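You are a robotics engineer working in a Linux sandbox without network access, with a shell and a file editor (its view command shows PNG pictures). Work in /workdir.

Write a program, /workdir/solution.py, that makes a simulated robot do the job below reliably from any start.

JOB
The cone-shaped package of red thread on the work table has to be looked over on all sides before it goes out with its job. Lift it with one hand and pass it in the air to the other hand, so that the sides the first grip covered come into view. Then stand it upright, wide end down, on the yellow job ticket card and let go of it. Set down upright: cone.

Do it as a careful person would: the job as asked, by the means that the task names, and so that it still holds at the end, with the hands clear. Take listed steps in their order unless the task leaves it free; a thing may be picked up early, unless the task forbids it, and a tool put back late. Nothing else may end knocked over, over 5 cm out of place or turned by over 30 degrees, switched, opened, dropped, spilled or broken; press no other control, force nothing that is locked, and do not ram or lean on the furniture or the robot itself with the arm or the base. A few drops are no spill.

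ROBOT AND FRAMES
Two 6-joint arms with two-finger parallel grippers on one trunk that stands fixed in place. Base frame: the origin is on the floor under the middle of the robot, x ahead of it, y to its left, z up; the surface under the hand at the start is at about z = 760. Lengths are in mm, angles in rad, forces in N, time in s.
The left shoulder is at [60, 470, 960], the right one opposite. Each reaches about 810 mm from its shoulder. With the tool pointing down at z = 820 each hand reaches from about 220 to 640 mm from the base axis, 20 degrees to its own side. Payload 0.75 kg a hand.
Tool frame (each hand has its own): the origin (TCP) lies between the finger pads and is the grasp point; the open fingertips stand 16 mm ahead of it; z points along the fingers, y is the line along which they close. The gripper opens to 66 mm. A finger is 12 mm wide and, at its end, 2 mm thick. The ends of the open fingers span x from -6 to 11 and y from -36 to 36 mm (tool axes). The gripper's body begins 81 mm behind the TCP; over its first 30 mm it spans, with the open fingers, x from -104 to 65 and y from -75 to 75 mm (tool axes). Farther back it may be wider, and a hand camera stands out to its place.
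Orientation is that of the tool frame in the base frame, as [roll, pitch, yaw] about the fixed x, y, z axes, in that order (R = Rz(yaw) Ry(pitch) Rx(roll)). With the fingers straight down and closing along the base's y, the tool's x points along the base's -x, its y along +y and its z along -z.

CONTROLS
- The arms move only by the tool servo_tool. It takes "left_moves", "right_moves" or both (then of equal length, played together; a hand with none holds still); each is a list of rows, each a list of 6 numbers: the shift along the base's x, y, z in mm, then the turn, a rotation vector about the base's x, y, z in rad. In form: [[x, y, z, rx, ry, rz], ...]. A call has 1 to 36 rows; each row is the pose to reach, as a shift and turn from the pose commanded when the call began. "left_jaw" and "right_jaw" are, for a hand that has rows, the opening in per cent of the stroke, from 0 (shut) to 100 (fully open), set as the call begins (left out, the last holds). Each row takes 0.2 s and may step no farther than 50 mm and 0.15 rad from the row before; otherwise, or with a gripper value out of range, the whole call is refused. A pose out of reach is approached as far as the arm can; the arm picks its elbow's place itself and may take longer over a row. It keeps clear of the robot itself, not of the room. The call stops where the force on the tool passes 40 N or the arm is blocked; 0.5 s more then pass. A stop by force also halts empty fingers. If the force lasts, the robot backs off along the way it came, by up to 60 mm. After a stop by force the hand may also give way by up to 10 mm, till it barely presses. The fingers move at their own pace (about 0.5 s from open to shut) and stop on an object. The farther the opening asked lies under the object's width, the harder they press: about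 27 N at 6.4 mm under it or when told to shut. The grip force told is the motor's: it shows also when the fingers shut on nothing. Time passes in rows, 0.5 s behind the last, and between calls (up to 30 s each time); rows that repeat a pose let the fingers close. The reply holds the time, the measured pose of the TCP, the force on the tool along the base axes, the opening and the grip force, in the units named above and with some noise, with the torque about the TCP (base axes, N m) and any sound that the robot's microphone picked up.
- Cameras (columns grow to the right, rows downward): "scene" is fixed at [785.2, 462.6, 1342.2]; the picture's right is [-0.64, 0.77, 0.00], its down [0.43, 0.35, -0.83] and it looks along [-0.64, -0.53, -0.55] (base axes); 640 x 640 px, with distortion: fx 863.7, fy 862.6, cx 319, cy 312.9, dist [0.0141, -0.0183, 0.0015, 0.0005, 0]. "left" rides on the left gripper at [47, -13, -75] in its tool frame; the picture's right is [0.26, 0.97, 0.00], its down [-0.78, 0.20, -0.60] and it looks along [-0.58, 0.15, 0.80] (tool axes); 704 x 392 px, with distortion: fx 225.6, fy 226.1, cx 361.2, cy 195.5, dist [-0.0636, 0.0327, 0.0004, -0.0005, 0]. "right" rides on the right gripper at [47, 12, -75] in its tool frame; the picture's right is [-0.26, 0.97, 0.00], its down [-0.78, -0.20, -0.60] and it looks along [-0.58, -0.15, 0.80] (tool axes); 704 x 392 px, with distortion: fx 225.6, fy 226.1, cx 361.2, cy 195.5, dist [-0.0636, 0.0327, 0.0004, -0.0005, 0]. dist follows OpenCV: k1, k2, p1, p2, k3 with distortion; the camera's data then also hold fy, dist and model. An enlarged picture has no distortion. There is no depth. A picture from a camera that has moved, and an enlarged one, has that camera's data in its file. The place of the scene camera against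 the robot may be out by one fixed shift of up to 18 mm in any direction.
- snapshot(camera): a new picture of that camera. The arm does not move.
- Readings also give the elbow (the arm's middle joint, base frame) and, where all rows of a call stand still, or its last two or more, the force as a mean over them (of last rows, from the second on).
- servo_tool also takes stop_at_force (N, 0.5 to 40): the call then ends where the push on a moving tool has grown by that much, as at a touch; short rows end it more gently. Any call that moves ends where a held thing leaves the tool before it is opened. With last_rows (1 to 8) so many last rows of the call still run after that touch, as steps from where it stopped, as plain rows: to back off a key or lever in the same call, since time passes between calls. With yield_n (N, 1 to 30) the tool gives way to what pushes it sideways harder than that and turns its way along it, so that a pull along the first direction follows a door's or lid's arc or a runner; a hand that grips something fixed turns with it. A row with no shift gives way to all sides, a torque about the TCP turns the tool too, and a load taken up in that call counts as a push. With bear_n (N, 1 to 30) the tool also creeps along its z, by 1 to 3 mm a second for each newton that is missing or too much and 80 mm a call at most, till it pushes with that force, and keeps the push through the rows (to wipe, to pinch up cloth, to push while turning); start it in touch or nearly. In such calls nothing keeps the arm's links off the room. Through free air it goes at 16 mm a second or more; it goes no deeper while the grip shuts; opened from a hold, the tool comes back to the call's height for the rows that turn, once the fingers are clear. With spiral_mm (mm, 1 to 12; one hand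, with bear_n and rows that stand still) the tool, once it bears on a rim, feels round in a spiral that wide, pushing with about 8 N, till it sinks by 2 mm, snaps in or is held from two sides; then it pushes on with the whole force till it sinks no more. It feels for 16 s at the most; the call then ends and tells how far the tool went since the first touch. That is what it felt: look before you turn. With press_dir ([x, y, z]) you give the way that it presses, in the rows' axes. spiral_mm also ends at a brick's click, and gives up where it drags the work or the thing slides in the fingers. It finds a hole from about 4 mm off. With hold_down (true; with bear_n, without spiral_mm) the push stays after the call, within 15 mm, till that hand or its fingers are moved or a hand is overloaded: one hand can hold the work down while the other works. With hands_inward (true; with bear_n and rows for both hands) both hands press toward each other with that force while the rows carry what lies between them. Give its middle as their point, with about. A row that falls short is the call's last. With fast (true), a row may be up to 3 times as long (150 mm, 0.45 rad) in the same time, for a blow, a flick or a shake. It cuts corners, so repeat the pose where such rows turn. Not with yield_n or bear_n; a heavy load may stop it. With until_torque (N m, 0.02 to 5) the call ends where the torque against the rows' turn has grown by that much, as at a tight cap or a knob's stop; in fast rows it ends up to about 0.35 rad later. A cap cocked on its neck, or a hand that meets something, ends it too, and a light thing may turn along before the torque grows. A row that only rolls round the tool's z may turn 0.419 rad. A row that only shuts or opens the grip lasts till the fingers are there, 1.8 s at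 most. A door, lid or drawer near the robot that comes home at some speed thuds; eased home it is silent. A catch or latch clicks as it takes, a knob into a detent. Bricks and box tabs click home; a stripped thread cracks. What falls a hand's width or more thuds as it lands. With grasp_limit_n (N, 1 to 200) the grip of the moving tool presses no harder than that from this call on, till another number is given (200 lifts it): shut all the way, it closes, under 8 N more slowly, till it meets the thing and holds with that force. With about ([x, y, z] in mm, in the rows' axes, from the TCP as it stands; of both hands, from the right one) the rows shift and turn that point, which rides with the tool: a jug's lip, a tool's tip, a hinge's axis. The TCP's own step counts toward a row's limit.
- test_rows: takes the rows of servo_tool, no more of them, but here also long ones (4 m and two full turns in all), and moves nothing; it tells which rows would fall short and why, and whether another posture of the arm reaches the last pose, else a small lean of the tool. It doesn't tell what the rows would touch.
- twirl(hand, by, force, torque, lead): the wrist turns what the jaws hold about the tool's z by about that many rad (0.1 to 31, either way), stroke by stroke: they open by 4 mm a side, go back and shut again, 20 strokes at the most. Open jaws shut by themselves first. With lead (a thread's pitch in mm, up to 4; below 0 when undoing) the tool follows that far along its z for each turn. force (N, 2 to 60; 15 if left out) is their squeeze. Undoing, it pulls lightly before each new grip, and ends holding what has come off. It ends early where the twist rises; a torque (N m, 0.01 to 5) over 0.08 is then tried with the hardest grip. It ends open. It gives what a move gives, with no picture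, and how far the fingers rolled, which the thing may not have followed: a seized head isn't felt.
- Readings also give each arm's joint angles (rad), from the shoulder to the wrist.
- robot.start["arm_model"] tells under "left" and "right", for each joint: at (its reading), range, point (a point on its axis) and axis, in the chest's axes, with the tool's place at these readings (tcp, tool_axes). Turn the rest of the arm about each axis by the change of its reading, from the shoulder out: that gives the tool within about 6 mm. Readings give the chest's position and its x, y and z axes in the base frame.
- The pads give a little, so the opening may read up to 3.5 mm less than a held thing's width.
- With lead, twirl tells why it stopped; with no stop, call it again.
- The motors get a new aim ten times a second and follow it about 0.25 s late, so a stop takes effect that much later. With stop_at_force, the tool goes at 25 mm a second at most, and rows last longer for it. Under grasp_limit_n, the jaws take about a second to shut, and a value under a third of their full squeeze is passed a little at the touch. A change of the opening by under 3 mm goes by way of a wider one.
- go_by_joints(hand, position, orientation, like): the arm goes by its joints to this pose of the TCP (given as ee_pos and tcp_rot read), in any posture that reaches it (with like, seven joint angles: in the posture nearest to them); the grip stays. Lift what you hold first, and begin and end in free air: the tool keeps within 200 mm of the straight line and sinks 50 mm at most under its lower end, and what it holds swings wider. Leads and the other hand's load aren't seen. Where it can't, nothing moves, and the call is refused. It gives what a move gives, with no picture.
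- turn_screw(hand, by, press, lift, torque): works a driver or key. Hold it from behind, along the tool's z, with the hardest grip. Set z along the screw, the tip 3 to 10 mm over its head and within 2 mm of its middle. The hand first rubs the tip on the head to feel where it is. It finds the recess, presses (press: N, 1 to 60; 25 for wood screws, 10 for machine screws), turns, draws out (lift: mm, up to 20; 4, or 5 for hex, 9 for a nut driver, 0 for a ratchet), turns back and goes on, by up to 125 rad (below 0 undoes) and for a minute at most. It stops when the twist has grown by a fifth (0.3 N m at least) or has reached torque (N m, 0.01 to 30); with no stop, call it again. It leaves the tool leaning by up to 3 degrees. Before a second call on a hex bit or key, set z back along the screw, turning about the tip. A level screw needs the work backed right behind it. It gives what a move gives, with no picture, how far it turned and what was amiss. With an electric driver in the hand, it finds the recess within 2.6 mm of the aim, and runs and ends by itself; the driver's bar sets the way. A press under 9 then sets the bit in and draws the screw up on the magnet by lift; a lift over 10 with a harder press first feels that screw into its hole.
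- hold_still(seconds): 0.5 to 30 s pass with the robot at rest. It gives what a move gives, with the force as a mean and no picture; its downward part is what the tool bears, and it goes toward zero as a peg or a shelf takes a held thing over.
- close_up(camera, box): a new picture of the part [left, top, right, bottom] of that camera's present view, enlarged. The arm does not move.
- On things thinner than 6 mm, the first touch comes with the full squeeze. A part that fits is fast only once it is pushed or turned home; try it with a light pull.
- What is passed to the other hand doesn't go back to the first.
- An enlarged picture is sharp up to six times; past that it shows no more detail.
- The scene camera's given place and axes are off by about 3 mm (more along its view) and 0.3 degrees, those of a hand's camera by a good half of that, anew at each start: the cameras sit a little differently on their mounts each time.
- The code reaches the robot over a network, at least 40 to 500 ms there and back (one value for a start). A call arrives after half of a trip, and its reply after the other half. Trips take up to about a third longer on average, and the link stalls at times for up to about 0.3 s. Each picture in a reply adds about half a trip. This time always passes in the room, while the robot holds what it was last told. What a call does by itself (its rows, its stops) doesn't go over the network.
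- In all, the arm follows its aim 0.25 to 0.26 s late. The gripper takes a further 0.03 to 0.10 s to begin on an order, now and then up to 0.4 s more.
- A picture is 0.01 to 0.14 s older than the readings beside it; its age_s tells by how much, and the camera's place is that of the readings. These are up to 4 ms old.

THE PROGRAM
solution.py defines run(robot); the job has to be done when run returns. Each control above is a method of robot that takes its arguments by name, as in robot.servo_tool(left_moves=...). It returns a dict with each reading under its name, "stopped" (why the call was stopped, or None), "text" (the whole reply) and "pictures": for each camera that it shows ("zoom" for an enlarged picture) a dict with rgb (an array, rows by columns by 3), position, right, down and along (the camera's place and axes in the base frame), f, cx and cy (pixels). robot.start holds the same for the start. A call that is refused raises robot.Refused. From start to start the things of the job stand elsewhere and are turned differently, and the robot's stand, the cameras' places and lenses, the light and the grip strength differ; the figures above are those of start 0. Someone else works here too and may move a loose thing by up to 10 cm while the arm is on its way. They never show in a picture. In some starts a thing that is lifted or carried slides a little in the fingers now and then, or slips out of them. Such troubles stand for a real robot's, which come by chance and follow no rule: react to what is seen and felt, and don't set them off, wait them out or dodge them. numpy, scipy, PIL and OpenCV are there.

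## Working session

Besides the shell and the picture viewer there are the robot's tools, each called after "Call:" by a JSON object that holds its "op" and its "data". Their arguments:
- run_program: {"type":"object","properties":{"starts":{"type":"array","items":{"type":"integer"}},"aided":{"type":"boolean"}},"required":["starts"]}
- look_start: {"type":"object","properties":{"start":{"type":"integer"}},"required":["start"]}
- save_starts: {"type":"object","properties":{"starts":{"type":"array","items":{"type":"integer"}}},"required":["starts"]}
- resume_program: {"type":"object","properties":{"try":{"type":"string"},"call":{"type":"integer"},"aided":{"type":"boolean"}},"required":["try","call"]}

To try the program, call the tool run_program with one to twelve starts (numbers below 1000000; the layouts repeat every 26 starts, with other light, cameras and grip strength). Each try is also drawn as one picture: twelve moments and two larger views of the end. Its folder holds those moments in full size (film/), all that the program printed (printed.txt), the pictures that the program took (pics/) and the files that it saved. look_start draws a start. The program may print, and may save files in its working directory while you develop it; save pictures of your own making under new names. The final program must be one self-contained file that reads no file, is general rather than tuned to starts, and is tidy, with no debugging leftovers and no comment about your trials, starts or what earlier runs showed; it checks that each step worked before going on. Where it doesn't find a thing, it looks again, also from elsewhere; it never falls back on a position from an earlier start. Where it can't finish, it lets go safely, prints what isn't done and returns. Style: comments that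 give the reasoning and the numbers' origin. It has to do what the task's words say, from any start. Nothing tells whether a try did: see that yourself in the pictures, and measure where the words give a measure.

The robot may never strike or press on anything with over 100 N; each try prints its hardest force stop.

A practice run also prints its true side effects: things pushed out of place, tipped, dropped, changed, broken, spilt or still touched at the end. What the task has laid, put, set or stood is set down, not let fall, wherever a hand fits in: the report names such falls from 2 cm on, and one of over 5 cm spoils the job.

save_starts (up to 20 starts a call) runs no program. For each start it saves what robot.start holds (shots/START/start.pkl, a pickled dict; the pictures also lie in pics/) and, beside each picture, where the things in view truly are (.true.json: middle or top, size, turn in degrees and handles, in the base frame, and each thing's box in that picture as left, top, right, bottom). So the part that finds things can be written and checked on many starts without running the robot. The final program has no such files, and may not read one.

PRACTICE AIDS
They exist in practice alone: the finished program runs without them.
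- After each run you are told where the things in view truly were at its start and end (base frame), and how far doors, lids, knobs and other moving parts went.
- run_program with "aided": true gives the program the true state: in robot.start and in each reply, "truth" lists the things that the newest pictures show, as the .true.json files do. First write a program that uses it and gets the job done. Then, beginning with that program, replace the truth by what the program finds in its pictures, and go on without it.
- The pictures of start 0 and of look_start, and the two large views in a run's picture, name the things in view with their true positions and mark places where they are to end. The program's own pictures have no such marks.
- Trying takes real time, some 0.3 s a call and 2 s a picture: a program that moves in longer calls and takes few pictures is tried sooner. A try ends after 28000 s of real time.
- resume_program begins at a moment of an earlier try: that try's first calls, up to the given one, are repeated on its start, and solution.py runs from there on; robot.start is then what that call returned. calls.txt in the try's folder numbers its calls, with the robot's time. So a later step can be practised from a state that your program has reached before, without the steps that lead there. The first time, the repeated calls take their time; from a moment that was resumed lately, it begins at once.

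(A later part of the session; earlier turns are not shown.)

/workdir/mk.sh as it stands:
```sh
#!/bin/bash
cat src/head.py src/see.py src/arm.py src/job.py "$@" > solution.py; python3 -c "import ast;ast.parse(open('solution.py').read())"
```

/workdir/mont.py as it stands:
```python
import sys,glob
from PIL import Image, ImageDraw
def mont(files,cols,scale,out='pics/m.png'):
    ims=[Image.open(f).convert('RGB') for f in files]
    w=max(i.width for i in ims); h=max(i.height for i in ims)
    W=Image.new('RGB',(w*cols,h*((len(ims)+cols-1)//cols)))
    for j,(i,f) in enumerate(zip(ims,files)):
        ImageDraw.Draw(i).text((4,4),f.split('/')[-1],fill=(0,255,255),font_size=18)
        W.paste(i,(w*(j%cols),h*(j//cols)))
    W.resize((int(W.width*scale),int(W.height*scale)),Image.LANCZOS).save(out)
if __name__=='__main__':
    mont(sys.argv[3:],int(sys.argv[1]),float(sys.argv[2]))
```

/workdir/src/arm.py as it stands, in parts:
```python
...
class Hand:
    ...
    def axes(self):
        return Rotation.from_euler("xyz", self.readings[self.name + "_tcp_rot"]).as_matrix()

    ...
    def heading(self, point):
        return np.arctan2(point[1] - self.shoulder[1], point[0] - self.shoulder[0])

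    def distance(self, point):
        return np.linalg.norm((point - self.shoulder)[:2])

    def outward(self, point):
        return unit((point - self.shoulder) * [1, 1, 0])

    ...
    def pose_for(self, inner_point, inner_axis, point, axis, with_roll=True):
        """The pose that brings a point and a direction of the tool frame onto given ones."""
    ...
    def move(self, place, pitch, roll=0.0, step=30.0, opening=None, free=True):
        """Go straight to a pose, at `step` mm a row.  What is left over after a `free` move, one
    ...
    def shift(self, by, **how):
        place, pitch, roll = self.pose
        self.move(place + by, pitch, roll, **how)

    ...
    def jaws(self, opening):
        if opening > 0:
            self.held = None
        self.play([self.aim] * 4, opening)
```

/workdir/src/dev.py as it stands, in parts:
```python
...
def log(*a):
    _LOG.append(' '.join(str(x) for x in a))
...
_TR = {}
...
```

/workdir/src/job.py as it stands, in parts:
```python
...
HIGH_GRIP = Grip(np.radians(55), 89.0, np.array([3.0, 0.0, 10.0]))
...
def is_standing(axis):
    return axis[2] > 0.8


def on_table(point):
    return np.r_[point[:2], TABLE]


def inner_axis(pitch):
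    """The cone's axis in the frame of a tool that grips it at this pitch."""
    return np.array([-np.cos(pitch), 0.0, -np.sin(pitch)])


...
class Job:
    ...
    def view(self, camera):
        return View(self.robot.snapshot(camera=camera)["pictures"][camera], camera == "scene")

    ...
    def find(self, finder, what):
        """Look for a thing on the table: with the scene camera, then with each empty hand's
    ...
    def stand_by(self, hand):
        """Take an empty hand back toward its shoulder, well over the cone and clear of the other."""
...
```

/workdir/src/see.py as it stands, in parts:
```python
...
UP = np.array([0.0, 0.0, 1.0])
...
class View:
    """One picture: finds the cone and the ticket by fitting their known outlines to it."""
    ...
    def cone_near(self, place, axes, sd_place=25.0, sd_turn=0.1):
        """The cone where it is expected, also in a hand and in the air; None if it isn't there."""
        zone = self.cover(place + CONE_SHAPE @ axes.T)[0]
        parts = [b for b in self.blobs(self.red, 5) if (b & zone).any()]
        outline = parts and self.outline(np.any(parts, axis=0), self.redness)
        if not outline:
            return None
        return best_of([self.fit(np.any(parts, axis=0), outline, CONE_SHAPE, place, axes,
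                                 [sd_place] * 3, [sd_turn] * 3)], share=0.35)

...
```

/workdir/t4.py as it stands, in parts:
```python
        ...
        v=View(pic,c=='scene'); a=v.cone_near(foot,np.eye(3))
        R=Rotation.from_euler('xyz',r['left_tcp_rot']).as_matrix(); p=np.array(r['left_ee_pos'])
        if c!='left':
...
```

```bash
cd /workdir; for s in 8 20; do echo == $s; sed -n '/KNOCK/,/taken anew/p' runs/012_start$s/log.txt | cut -c1-170; done; for s in 0 6 14; do echo == $s; grep -A8 KNOCK runs/012_start$s/log.txt | cut -c1-170; done
```

```text
== 8
KNOCK toward 80 rel 120
  8  15.5 l jaws 0 w 0.1 26.1 ([454.0, 140.0, 818.0], 0)
  9  17.1 l to [444.8  96.  908.7] d 80 err [ 0.6  0.9 -1.9] p/r [69.  0.] sag [ -3 -21  -6  -1] w 0.1 ([454.0, 140.0, 818.0], 0)
 10  18.4 l to [444.8  96.  866.7] d 40 err [-3.5  1.5 -1.2] p/r [69. -0.] sag [ -1 -17 -15  -6] w 0.1 ([454.0, 140.0, 818.0], 0)
 11  20.4 l to [462.9 194.4 866.7] d 99 err [ 1.8 -0.7 -0.9] p/r [69.  0.] sag [ -1 -17 -15  -6] w 0.1 ([501.0, 244.0, 788.0], 97)
 12  21.9 l to [464.7 193.7 935.8] d 70 err [ 2.8 -1.9  0.8] p/r [68.  0.] sag [ -1 -21 -10   5] w 0.1 ([501.0, 244.0, 788.0], 97)
 13  24.3 l to [290.1 206.2 980. ] d 183 err [-1.   0.5  5.2] p/r [50.  0.] sag [  1  -7  -3 -13] w 66.0 ([501.0, 244.0, 788.0], 97)
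       on table None ([501.0, 244.0, 788.0], 97)
 15  26.8 l to [ 304.3  178.8 1050. ] d 72 err [ 1.1 -3.3 -4.8] p/r [75. -0.] sag [  4 -21  -3  -1] w 66.0 ([501.0, 244.0, 788.0], 97)
       on table (([492.7, 191.4, 792.5]), ([61.3, -7.9]), ([520.5, 242.2, 784.5]), (0.82)) ([501.0, 244.0, 788.0], 97)
 17  29.5 l to [290.1 206.2 980. ] d 73 err [-0.4  2.6  2.9] p/r [50.  0.] sag [ 0 -7 -6 -9] w 66.0 ([501.0, 244.0, 788.0], 97)
 18  34.7 l to [531.3 261.8 913. ] d 257 err [ 0.9 -1.  -9. ] p/r [ 90. -85.] sag [  1 -20 -13  10] w 66.0 ([501.0, 244.0, 788.0], 97)
 19      near [-16.4   1.6  -4.9] [25.9 50.7 -6.2] 0.97 0.9
 20  36.5 l to [512.8 264.8 910.4] d 20 err [-2.   1.1 -3.1] p/r [ 91. -88.] sag [  0 -24 -16   4] w 66.0 ([501.0, 244.0, 788.0], 97)
 21      near [-0.4 -0.1  0.3] [26.1 50.7 -5.8] 0.98 0.91
 22  39.0 l to [512.8 264.6 853.2] d 54 err [ 0.9 -0.4  2.6] p/r [ 90. -88.] sag [  0 -26  -3 -11] w 66.0 ([501.0, 244.0, 788.0], 97)
 23      near [-1.5 -1.   0.2] [26.3 50.5 -6.3] 0.98 0.81
 24  41.2 l to [511.5 263.4 815.7] d 40 err [1.  0.3 0.1] p/r [ 90. -88.] sag [ -1 -24  -7  -3] w 66.0 ([501.0, 244.0, 788.0], 97)
 25      near [-1.8 -2.2  1.2] [26.5 50.4 -6.2] 0.98 0.57
 26  43.2 l to [510.1 261.  792.1] d 24 err [ 0.3 -0.8 -0.4] p/r [ 90. -88.] sag [  0 -28  -1  -6] w 66.0 ([501.0, 244.0, 788.0], 97)
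 27      near [-0.7 -0.5 -0.1] [26.4 50.4 -6.3] 0.98 0.46
 28  45.4 l jaws 0 w 51.6 32.8 ([501.0, 244.0, 788.0], 97)
 29  48.6 l to [510.3 260.4 915.9] d 124 err [-0.1 -0.4 -1.8] p/r [ 90. -87.] sag [  1 -28  -7   2] w 51.6 ([500.0, 243.0, 910.0], 98)
 30      near [ 0.2 -0.1  0.1] [26.2 50.5 -6.2] 0.97 0.46
       in hand: pad height 78.7 off [0.9 1.6 7.7] pitch/side [-6.4  0.5]
 32  56.5 l to [435.1  40.5 875.9] d 235 err [ 1.4 -0.8  1.2] p/r [-3. -1.] sag [  0 -23  -3 -13] w 50.9 ([452.0, 44.0, 852.0], 2)
 33  58.9 l to [436.5  39.7 853.1] d 24 err [-0.3 -0.7  0.2] p/r [-3. -1.] sag [  0 -23  -3 -13] w 50.9 ([452.0, 43.0, 828.0], 1)
 34  60.1 l to [436.5  39.7 850.1] d 3 err [-0.4 -0.1  0.1] p/r [-3. -1.] sag [  0 -23  -3 -13] w 50.9 ([452.0, 44.0, 825.0], 1)
 35  61.2 l to [436.5  39.7 847.1] d 3 err [0.1 0.  0.2] p/r [-3. -1.] sag [  0 -23  -3 -13] w 50.9 ([453.0, 44.0, 822.0], 1)
 36  62.4 l to [436.5  39.7 844.1] d 3 err [0.2 0.5 0.4] p/r [-3. -1.] sag [  0 -23  -3 -13] w 50.9 ([453.0, 45.0, 819.0], 1)
 37  63.6 l to [436.5  39.7 841.1] d 3 err [ 1.  -0.4  3.5] p/r [-4. -1.] sag [  0 -23  -3 -13] w 50.9 ([454.0, 44.0, 819.0], 1)
 39  66.5 l jaws 66 w 65.7 0.0 ([454.0, 42.0, 818.0], 0)
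 40  68.9 l to [391.3  91.7 862.6] d 72 err [-2.8 -0.1  1.1] p/r [-4. -0.] sag [  4 -20 -10  -6] w 65.7 ([454.0, 42.0, 818.0], 0)
 41  70.7 l to [368.8 114.3 950. ] d 91 err [-0.  -0.9  3.5] p/r [-5. -0.] sag [  6 -17  -7   1] w 65.7 ([454.0, 42.0, 818.0], 0)
 42  73.4 l to [290.1 206.2 980. ] d 124 err [2.7 2.2 5.1] p/r [49. -0.] sag [-4 -4 -7  3] w 65.7 ([454.0, 42.0, 818.0], 0)
PRINT Setback: this grip leaves the other hand no room, so the cone is taken anew.
== 20
KNOCK toward 100 rel 144
  8  13.2 l jaws 0 w 0.0 25.6 ([445.0, 98.0, 818.0], 0)
  9  14.7 l to [445.4  62.9 904.9] d 63 err [-0.   0.5 -1.2] p/r [69. -0.] sag [ -1 -21 -10   1] w 0.0 ([445.0, 98.0, 818.0], 0)
 10  15.9 l to [445.4  62.9 862.9] d 40 err [-0.6 -0.1  0. ] p/r [69. -0.] sag [  0 -19 -13   4] w 0.0 ([445.0, 98.0, 818.0], 0)
 11  17.9 l to [427.7 161.4 862.9] d 100 err [ 0.4 -0.8 -1.4] p/r [69.  0.] sag [  0 -19 -13   4] w 0.0 ([440.0, 192.0, 788.0], 97)
 12  19.3 l to [428.1 160.6 931.5] d 70 err [ 1.6 -0.6  0. ] p/r [69.  0.] sag [ -1 -24  -6   2] w 0.0 ([440.0, 192.0, 788.0], 97)
 13  21.4 l to [290.  206.3 980. ] d 154 err [-0.9  1.   3.6] p/r [50.  0.] sag [ -1 -11  -7  -4] w 66.0 ([440.0, 192.0, 788.0], 97)
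       on table (([448.4, 130.2, 801.4]), ([92.1, -7.4]), ([446.3, 188.2, 793.9]), (0.97)) ([440.0, 192.0, 788.0], 97)
 16  28.9 l to [445.5 210.5 913. ] d 171 err [ 0.4 -1.2 -4.9] p/r [  90. -126.] sag [  0 -22  -5   2] w 66.0 ([440.0, 192.0, 788.0], 97)
 17      near [-6.6  3.9  0.1] [-5.2 56.3 -9.5] 0.93 0.94
 18  30.4 l to [434.5 213.7 910.1] d 12 err [-0.7  0.9 -2.3] p/r [  91. -130.] sag [ -1 -28  -5  -3] w 66.0 ([440.0, 192.0, 788.0], 97)
 19      near [ 0.3  0.3 -0.1] [-5.2 56.3 -9.5] 0.98 0.88
 20  32.4 l to [434.8 214.  852. ] d 55 err [-0.5 -0.4  2.6] p/r [  90. -130.] sag [  1 -20  -7  -3] w 66.0 ([440.0, 192.0, 788.0], 97)
 21      near [1.9 1.8 0.5] [-5.4 56.3 -9.4] 0.98 0.84
 22  34.2 l to [436.4 215.8 815.7] d 38 err [ 0.1 -0.7  0.6] p/r [  90. -130.] sag [  2 -18  -9   0] w 66.0 ([440.0, 192.0, 788.0], 97)
 23      near [1.4 0.1 0.2] [-5.6 56.3 -8.9] 0.98 0.65
 24  35.9 l to [437.6 215.9 791.5] d 24 err [-0.3  0.6 -0.9] p/r [  90. -130.] sag [  1 -22  -7  -4] w 66.0 ([440.0, 192.0, 788.0], 97)
 25      near [ 0.9  0.9 -0.5] [-5.7 56.4 -8.7] 0.97 0.38
 26  37.7 l jaws 0 w 51.2 32.9 ([438.0, 192.0, 788.0], 97)
 27  40.7 l to [437.5 216.6 915. ] d 124 err [ 1.2  0.2 -4.4] p/r [  90. -130.] sag [ -1 -32  -6   2] w 51.2 ([440.0, 193.0, 908.0], 97)
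 28      near [-0.1 -0.9 -0.3] [-6.9 56.2 -8.5] 0.98 0.37
       in hand: pad height 79.1 off [1.2 1.2 7.4] pitch/side [-8.8  1.2]
 30  49.6 l to [438.   38.  875.9] d 182 err [ 0.6 -1.4  3.3] p/r [-3. -1.] sag [  0 -22  -4 -13] w 50.8 ([429.0, 24.0, 858.0], 4)
 31  51.8 l to [438.6  36.6 855.2] d 24 err [-1.2 -0.3 -0.4] p/r [-3. -1.] sag [  0 -22  -4 -13] w 50.8 ([428.0, 24.0, 833.0], 4)
 32  52.9 l to [438.6  36.6 852.2] d 2 err [0.3 0.4 0.1] p/r [-3. -0.] sag [  0 -22  -4 -13] w 50.8 ([429.0, 24.0, 831.0], 4)
 33  53.9 l to [438.6  36.6 849.2] d 3 err [-0.4  0.2  0.2] p/r [-3. -1.] sag [  0 -22  -4 -13] w 50.8 ([428.0, 24.0, 828.0], 4)
 34  54.9 l to [438.6  36.6 846.2] d 3 err [-0.6 -0.3 -0.1] p/r [-3. -1.] sag [  0 -22  -4 -13] w 50.8 ([428.0, 24.0, 825.0], 4)
 35  55.9 l to [438.6  36.6 843.2] d 2 err [-0.3  1.2 -0.4] p/r [-3. -0.] sag [  0 -22  -4 -13] w 50.8 ([429.0, 25.0, 822.0], 4)
 36  57.0 l to [438.6  36.6 840.2] d 2 err [0.1 0.4 1.1] p/r [-3. -1.] sag [  0 -22  -4 -13] w 50.8 ([429.0, 24.0, 820.0], 4)
 37  58.2 l to [438.6  36.6 837.2] d 4 err [ 0.6 -0.4  4. ] p/r [-4. -1.] sag [  0 -22  -4 -13] w 50.8 ([430.0, 23.0, 820.0], 3)
 39  61.2 l jaws 66 w 66.1 0.0 ([428.0, 26.0, 818.0], 0)
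 40  63.5 l to [392.9  88.5 859.2] d 72 err [-0.   0.7  0.4] p/r [-4. -0.] sag [ -1 -20  -6 -12] w 66.1 ([428.0, 26.0, 818.0], 0)
 41  65.1 l to [373.2 111.8 950. ] d 95 err [-0.9 -0.9  2.4] p/r [-4. -0.] sag [  2 -22  -5   1] w 66.1 ([428.0, 26.0, 818.0], 0)
 42  67.7 l to [290.  206.3 980. ] d 128 err [0.4 2.7 4.6] p/r [49. -0.] sag [-4 -3 -9 -1] w 66.1 ([428.0, 26.0, 818.0], 0)
PRINT Setback: this grip leaves the other hand no room, so the cone is taken anew.
== 0
KNOCK toward 26 rel 64
  9  16.4 l jaws 0 w 0.0 21.0 ([456.0, 152.0, 818.0], 0)
 10  17.7 l to [414.3 138.  904.3] d 45 err [ 0.1 -0.3  0.9] p/r [69. -0.] sag [  1 -18 -10  -2] w 0.0 ([456.0, 152.0, 818.0], 0)
 11  19.0 l to [414.3 138.  862.3] d 42 err [ 0.9 -0.6 -1.3] p/r [69.  0.] sag [  1 -25  -4  -4] w 0.0 ([456.0, 152.0, 818.0], 0)
 12  20.9 l to [504.5 181.3 862.3] d 99 err [-2.2 -0.7  0. ] p/r [68. -0.] sag [  1 -25  -4  -4] w 0.0 ([529.0, 193.0, 819.0], 1)
 13  22.4 l to [502.3 180.6 932.3] d 70 err [-1.   2.  -3.8] p/r [68.  0.] sag [ -2 -24 -18   7] w 0.0 ([528.0, 193.0, 818.0], 0)
 14  23.6 l to [476.2 199.  950. ] d 36 err [ 1.4 -0.2  1.3] p/r [68.  0.] sag [ -3 -24 -14   9] w 0.0 ([528.0, 193.0, 818.0], 0)
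 15  25.9 l to [290.  206.2 980. ] d 189 err [-1.2  0.6  6.8] p/r [49. -0.] sag [-1 -5 -9 -7] w 65.9 ([528.0, 193.0, 818.0], 0)
       on table None ([528.0, 193.0, 818.0], 0)
== 6
KNOCK toward 26 rel 76
  8  14.5 l jaws 0 w 0.0 22.7 ([415.0, 68.0, 818.0], 0)
  9  16.0 l to [371.8  40.8 913.5] d 68 err [-1.5 -1.2  0.2] p/r [69. -0.] sag [  2 -22  -6  -3] w 0.0 ([415.0, 68.0, 818.0], 0)
 10  17.4 l to [371.8  40.8 871.5] d 42 err [-0.5  1.6 -1. ] p/r [69. -0.] sag [  1 -20 -11  -3] w 0.0 ([415.0, 68.0, 818.0], 0)
 11  19.4 l to [461.4  85.3 871.5] d 99 err [ 0.7 -1.9 -0.3] p/r [68.  0.] sag [  1 -20 -11  -3] w 0.0 ([482.0, 103.0, 819.0], 1)
 12  20.9 l to [462.1  83.4 941.2] d 70 err [ 1.5 -0.4 -1.9] p/r [68.  0.] sag [ -1 -24 -12   6] w 0.0 ([482.0, 103.0, 818.0], 0)
 13  23.5 l to [290.1 206.1 980. ] d 216 err [-0.1  0.3  7. ] p/r [49.  0.] sag [-1 -7 -7 -3] w 65.7 ([482.0, 103.0, 818.0], 0)
       on table (([473.7, 111.6, 754.4]), ([-35.2,  89.8]), ([473.8, 111.4, 812.9]), (0.93)) ([482.0, 103.0, 818.0], 0)
 16  26.4 l to [419.2 158.8 957.2] d 140 err [-0.9 -1.3 -5.5] p/r [56. -0.] sag [  2 -18  -9   1] w 65.7 ([482.0, 103.0, 818.0], 0)
== 14
KNOCK toward 56 rel 100
  8  15.0 l jaws 0 w 0.0 17.6 ([447.0, 102.0, 818.0], 0)
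  9  16.3 l to [410.3  72.7 908.5] d 55 err [-0.5 -0.4 -0.5] p/r [68.  0.] sag [  2 -20 -11   7] w 0.0 ([447.0, 102.0, 818.0], 0)
 10  17.6 l to [410.3  72.7 866.5] d 41 err [-0.   0.5 -1.4] p/r [69. -0.] sag [  1 -26  -3  -8] w 0.0 ([447.0, 102.0, 818.0], 0)
 11  19.6 l to [466.5 155.4 866.5] d 99 err [-0.7 -0.2 -0.3] p/r [69. -0.] sag [  1 -26  -3  -8] w 0.0 ([491.0, 156.0, 819.0], 1)
 12  21.1 l to [465.8 155.2 936.2] d 70 err [-0.9  2.  -0.3] p/r [68. -1.] sag [ -1 -16 -22  10] w 0.0 ([490.0, 155.0, 818.0], 0)
 13  23.4 l to [290.1 206.3 980. ] d 186 err [ 0.8 -1.5  7.1] p/r [49. -0.] sag [ 0 -7 -7 -4] w 65.8 ([490.0, 155.0, 818.0], 0)
       on table None ([490.0, 155.0, 818.0], 0)
 15  26.2 l to [ 304.3  178.9 1050. ] d 69 err [ 1.8 -1.2 -3.7] p/r [75.  0.] sag [ -2 -19  -5  -1] w 65.8 ([490.0, 155.0, 818.0], 0)
```

```bash
cd /workdir; python3 - <<'EOF'
s=open('src/see.py').read()
s=s.replace("[sd_place] * 3, [sd_turn] * 3)], share=0.35)","[sd_place] * 3, [sd_turn] * 3)], share=0.2)")
open('src/see.py','w').write(s)
EOF
cat > src/inj_topple.py <<'EOF'

def _knock(job, hand):
    rng = np.random.default_rng(int(abs(job.readings['left_ee_pos'][0] * 1000 + job.readings['t'] * 977)) + SEED)
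    for _ in range(6):
        for h in job.hands: job.stand_by(h)
        cone = job.find(View.cone_on_table, "cone")
        if not is_standing(cone.axes[:, 2]): return
        cone = cone._replace(place=on_table(cone.place), axes=np.eye(3))
        hand.move(*hand.pose_for(HIGH_GRIP.pad + 80 * UP, inner_axis(1.1), cone.place + 89 * UP, UP, False))
        cone = job.view(hand.name).cone_near(cone.place, cone.axes)
        if cone is None: continue
        while True:
            psi = rng.uniform(-np.pi, np.pi) if REL is None else hand.heading(cone.place) + np.radians(REL + rng.normal() * 25)
            d = np.array([np.cos(psi), np.sin(psi), 0])
            end = cone.place + 120 * d
            if 380 < end[0] < 600 and hand.distance(end) < 720 or rng.random() < 0.001: break
        log('KNOCK toward', round(np.degrees(psi)), 'rel', round(np.degrees(psi - hand.heading(cone.place))))
        hand.jaws(0)
        p = cone.place + 160 * UP - 45 * d - 3 * hand.outward(cone.place)
        hand.move(p, 1.1); hand.move(p - 42 * UP, 1.1)
        hand.move(p - 42 * UP + 90 * d, 1.1, step=44.0, free=False)
        hand.shift(70 * UP)
_attempt0 = Job.attempt
def _at(self):
    if not hasattr(self, 'knocked'):
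        self.knocked = True
        _knock(self, self.hands[0])
        log('KNOCKED')
    _attempt0(self)
Job.attempt = _at
_cot = View.cone_on_table
def _cot2(self):
    s = _cot(self)
    log('       on table', s and (s.place, np.degrees([np.arctan2(s.axes[1,2], s.axes[0,2]), np.arcsin(s.axes[2,2])]), s.place + 58.5 * s.axes[:,2], round(s.score, 2), round(s.share, 2)), _TR.get('c'))
    return s
View.cone_on_table = _cot2
SEED, REL = 1, 0
EOF
./mk.sh src/dev.py src/inj_topple.py; ls runs/012_start8/pics | head -20; python3 mont.py 2 1 $(ls runs/012_start8/pics/*.png | sed -n '6,7p') $(ls runs/012_start20/pics/*left.png | sed -n '7,8p')
```

```text
000_left.json
000_left.png
000_right.json
000_right.png
000_scene.json
000_scene.png
007_scene.json
007_scene.png
009_left.json
009_left.png
018_scene.json
018_scene.png
020_left.json
020_left.png
024_left.json
024_left.png
026_left.json
026_left.png
028_left.json
028_left.png
```

View /workdir/pics/m.png

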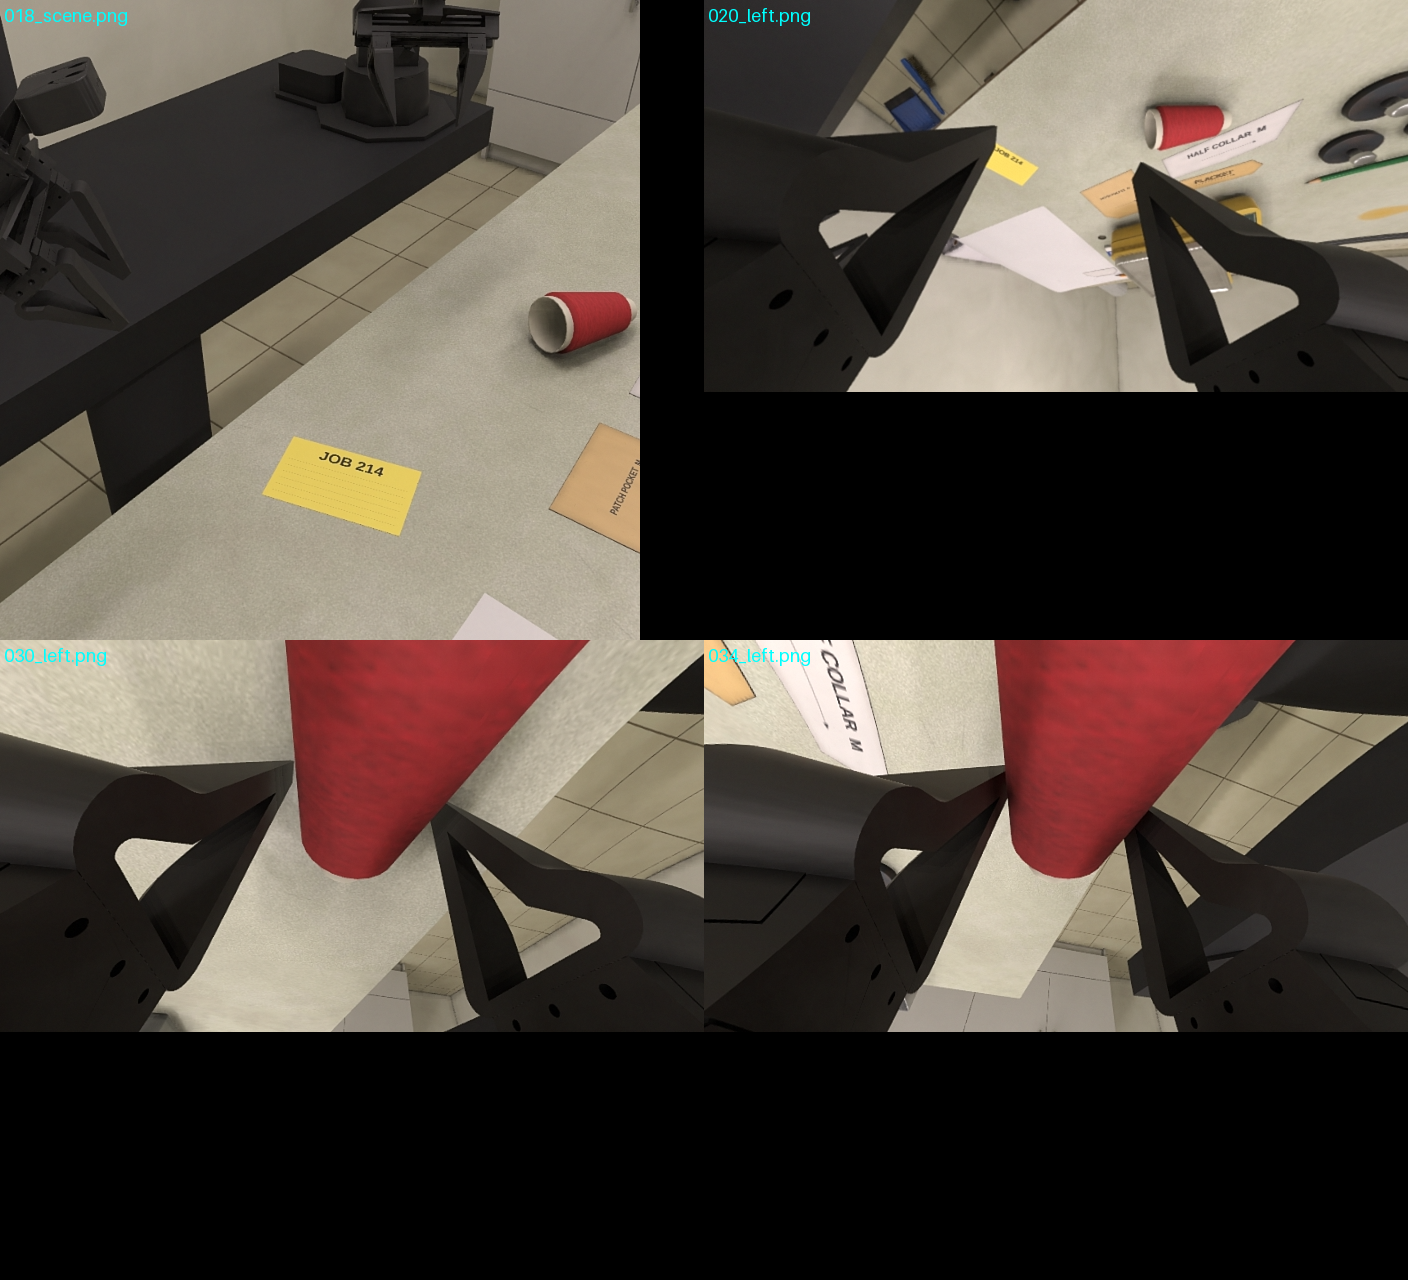

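Call:
{"op": "run_program", "data": {"starts": [0,3,14,15,21,23], "aided": true}}

```text
start 0: the program ran to its end; ended at 164 s after 116 calls; force stops 0; side effects: none; picture: runs/013_start0/film.png
truly, at the start (base frame, mm): cone of thread middle [456.0, 152.0, 818.0], turned -16.0 degrees; job ticket middle [408.0, 27.0, 760.0], turned -167.0 degrees; collar pattern middle [651.0, 290.0, 760.0], turned 91.0 degrees; pattern weight middle [660.0, 465.0, 780.0], turned 170.0 degrees; placket pattern middle [725.0, 260.0, 760.0], turned 87.0 degrees; patch pocket pattern middle [695.0, 65.0, 760.0], turned 94.0 degrees
truly, at the end (base frame, mm): cone of thread middle [407.0, 25.0, 819.0], turned 130.0 degrees; job ticket middle [407.0, 28.0, 760.0], turned -167.0 degrees; collar pattern middle [651.0, 290.0, 760.0], turned 91.0 degrees
truly, parts that move: tare key slides from 0 (shut) to 2 (open) mm: -0 at the start, -0 to -0 on the way, -0 at the end; scale power key slides from 0 (shut) to 2 (open) mm: -0 at the start, -0 to -0 on the way, -0 at the end
Setback: this grip leaves the other hand no room, so the cone is taken anew.
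Done: the cone has changed hands in the air and stands on the ticket.

start 3: the program ran to its end; ended at 225 s after 144 calls; force stops 0; side effects: cone red tipped; ticket was pushed out of place; picture: runs/013_start3/film.png
truly, at the start (base frame, mm): cone of thread middle [391.0, 136.0, 818.0], turned 117.0 degrees; job ticket middle [454.0, -46.0, 760.0], turned 46.0 degrees; collar pattern middle [601.0, 340.0, 760.0], turned 91.0 degrees; placket pattern middle [675.0, 310.0, 760.0], turned 87.0 degrees; pattern weight middle [610.0, 515.0, 780.0], turned 170.0 degrees; patch pocket pattern middle [645.0, 115.0, 760.0], turned 94.0 degrees; pattern weight middle [695.0, 500.0, 780.0], turned 90.0 degrees; tare key middle [788.0, 320.0, 815.0], slid to -0.0 (shut 0.0, open 2.0); pattern weight middle [605.0, 600.0, 780.0], turned -150.0 degrees; pattern weight middle [690.0, 580.0, 780.0], turned 130.0 degrees
truly, at the end (base frame, mm): cone of thread middle [463.0, -121.0, 788.0], turned 154.0 degrees; job ticket middle [412.0, -130.0, 760.0], turned 41.0 degrees; collar pattern middle [601.0, 340.0, 760.0], turned 91.0 degrees; patch pocket pattern middle [645.0, 115.0, 760.0], turned 94.0 degrees
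truly, parts that move: tare key slides from 0 (shut) to 2 (open) mm: -0 at the start, -0 to -0 on the way, -0 at the end; scale power key slides from 0 (shut) to 2 (open) mm: -0 at the start, -0 to -0 on the way, -0 at the end
Setback: the cone isn't where it was.
Setback: the cone isn't where it was.
Setback: the cone isn't where it was.
Setback: the cone isn't where it was.
Setback: the cone isn't where it was.
Setback: the cone isn't where it was.
Setback: the cone isn't where it was.
Setback: the cone isn't where it was.
Not done: passing the cone to the other hand, and standing the cone on the ticket.

start 14: the program ran to its end; ended at 319 s after 218 calls; force stops 0; side effects: none; picture: runs/013_start14/film.png
truly, at the start (base frame, mm): cone of thread middle [447.0, 102.0, 818.0], turned -113.0 degrees; job ticket middle [475.0, -92.0, 760.0], turned -85.0 degrees
truly, at the end (base frame, mm): cone of thread middle [475.0, -87.0, 819.0], turned -86.0 degrees; job ticket middle [477.0, -91.0, 760.0], turned -85.0 degrees; collar pattern middle [651.0, 290.0, 760.0], turned 91.0 degrees
truly, parts that move: tare key slides from 0 (shut) to 2 (open) mm: -0 at the start, -0 to -0 on the way, -0 at the end; scale power key slides from 0 (shut) to 2 (open) mm: -0 at the start, -0 to -0 on the way, -0 at the end
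Setback: the cone isn't where it was.
Setback: the cone isn't where it was.
Setback: the lying cone had to be drawn nearer for a better grip.
Setback: this grip leaves the other hand no room, so the cone is taken anew.
Done: the cone has changed hands in the air and stands on the ticket.

start 15: the program ran to its end; ended at 155 s after 109 calls; force stops 0; side effects: none; picture: runs/013_start15/film.png
truly, at the start (base frame, mm): cone of thread middle [446.0, 189.0, 818.0], turned -146.0 degrees; job ticket middle [503.0, -18.0, 760.0], turned 119.0 degrees; collar pattern middle [601.0, 240.0, 760.0], turned 91.0 degrees; pattern weight middle [610.0, 415.0, 780.0], turned 170.0 degrees; placket pattern middle [675.0, 210.0, 760.0], turned 87.0 degrees; pattern weight middle [605.0, 500.0, 780.0], turned -150.0 degrees; pattern weight middle [695.0, 400.0, 780.0], turned 90.0 degrees; patch pocket pattern middle [645.0, 15.0, 760.0], turned 94.0 degrees; pattern weight middle [690.0, 480.0, 780.0], turned 130.0 degrees; tare key middle [788.0, 219.0, 815.0], slid to -0.0 (shut 0.0, open 2.0)
truly, at the end (base frame, mm): cone of thread middle [503.0, -21.0, 819.0], turned 58.0 degrees; job ticket middle [502.0, -19.0, 760.0], turned 119.0 degrees; collar pattern middle [601.0, 240.0, 760.0], turned 91.0 degrees
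truly, parts that move: tare key slides from 0 (shut) to 2 (open) mm: -0 at the start, -0 to -0 on the way, -0 at the end; scale power key slides from 0 (shut) to 2 (open) mm: -0 at the start, -0 to -0 on the way, -0 at the end
Done: the cone has changed hands in the air and stands on the ticket.

start 21: the program ran to its end; ended at 142 s after 121 calls; force stops 0; side effects: none; picture: runs/013_start21/film.png
truly, at the start (base frame, mm): cone of thread middle [440.0, 191.0, 818.0], turned 66.0 degrees; job ticket middle [478.0, -159.0, 760.0], turned 99.0 degrees; patch pocket pattern middle [645.0, 15.0, 760.0], turned 94.0 degrees
truly, at the end (base frame, mm): cone of thread middle [478.0, -158.0, 819.0], turned 58.0 degrees; job ticket middle [478.0, -159.0, 760.0], turned 99.0 degrees; collar pattern middle [601.0, 240.0, 760.0], turned 91.0 degrees; pattern weight middle [610.0, 415.0, 780.0], turned 170.0 degrees; placket pattern middle [675.0, 210.0, 760.0], turned 87.0 degrees
truly, parts that move: tare key slides from 0 (shut) to 2 (open) mm: -0 at the start, -0 to -0 on the way, -0 at the end; scale power key slides from 0 (shut) to 2 (open) mm: -0 at the start, -0 to -0 on the way, -0 at the end
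Setback: this grip leaves the other hand no room, so the cone is taken anew.
Setback: the cone has slipped out of the left hand.
Done: the cone has changed hands in the air and stands on the ticket.

start 23: the program ran to its end; ended at 138 s after 97 calls; force stops 1, the hardest at 40 N; side effects: none; picture: runs/013_start23/film.png
truly, at the start (base frame, mm): cone of thread middle [412.0, 145.0, 818.0], turned -121.0 degrees; job ticket middle [450.0, 7.0, 760.0], turned 151.0 degrees; collar pattern middle [601.0, 240.0, 760.0], turned 91.0 degrees; patch pocket pattern middle [645.0, 15.0, 760.0], turned 94.0 degrees; pattern weight middle [610.0, 415.0, 780.0], turned 170.0 degrees; placket pattern middle [675.0, 210.0, 760.0], turned 87.0 degrees; pattern weight middle [695.0, 400.0, 780.0], turned 90.0 degrees
truly, at the end (base frame, mm): cone of thread middle [447.0, 10.0, 819.0], turned -109.0 degrees; job ticket middle [451.0, 8.0, 760.0], turned 151.0 degrees; collar pattern middle [601.0, 240.0, 760.0], turned 91.0 degrees; pattern weight middle [610.0, 415.0, 780.0], turned 170.0 degrees; placket pattern middle [675.0, 210.0, 760.0], turned 87.0 degrees
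truly, parts that move: tare key slides from 0 (shut) to 2 (open) mm: -0 at the start, -0 to -0 on the way, -0 at the end; scale power key slides from 0 (shut) to 2 (open) mm: -0 at the start, -0 to -0 on the way, -0 at the end
Setback: the left hand was stopped: stopped in row 3 (left hand): the force on the tool passed its limit at 40 N (the readings are from after the stop); the commanded pose is now the measured one.
Setback: this grip leaves the other hand no room, so the cone is taken anew.
Done: the cone has changed hands in the air and stands on the ticket.
```

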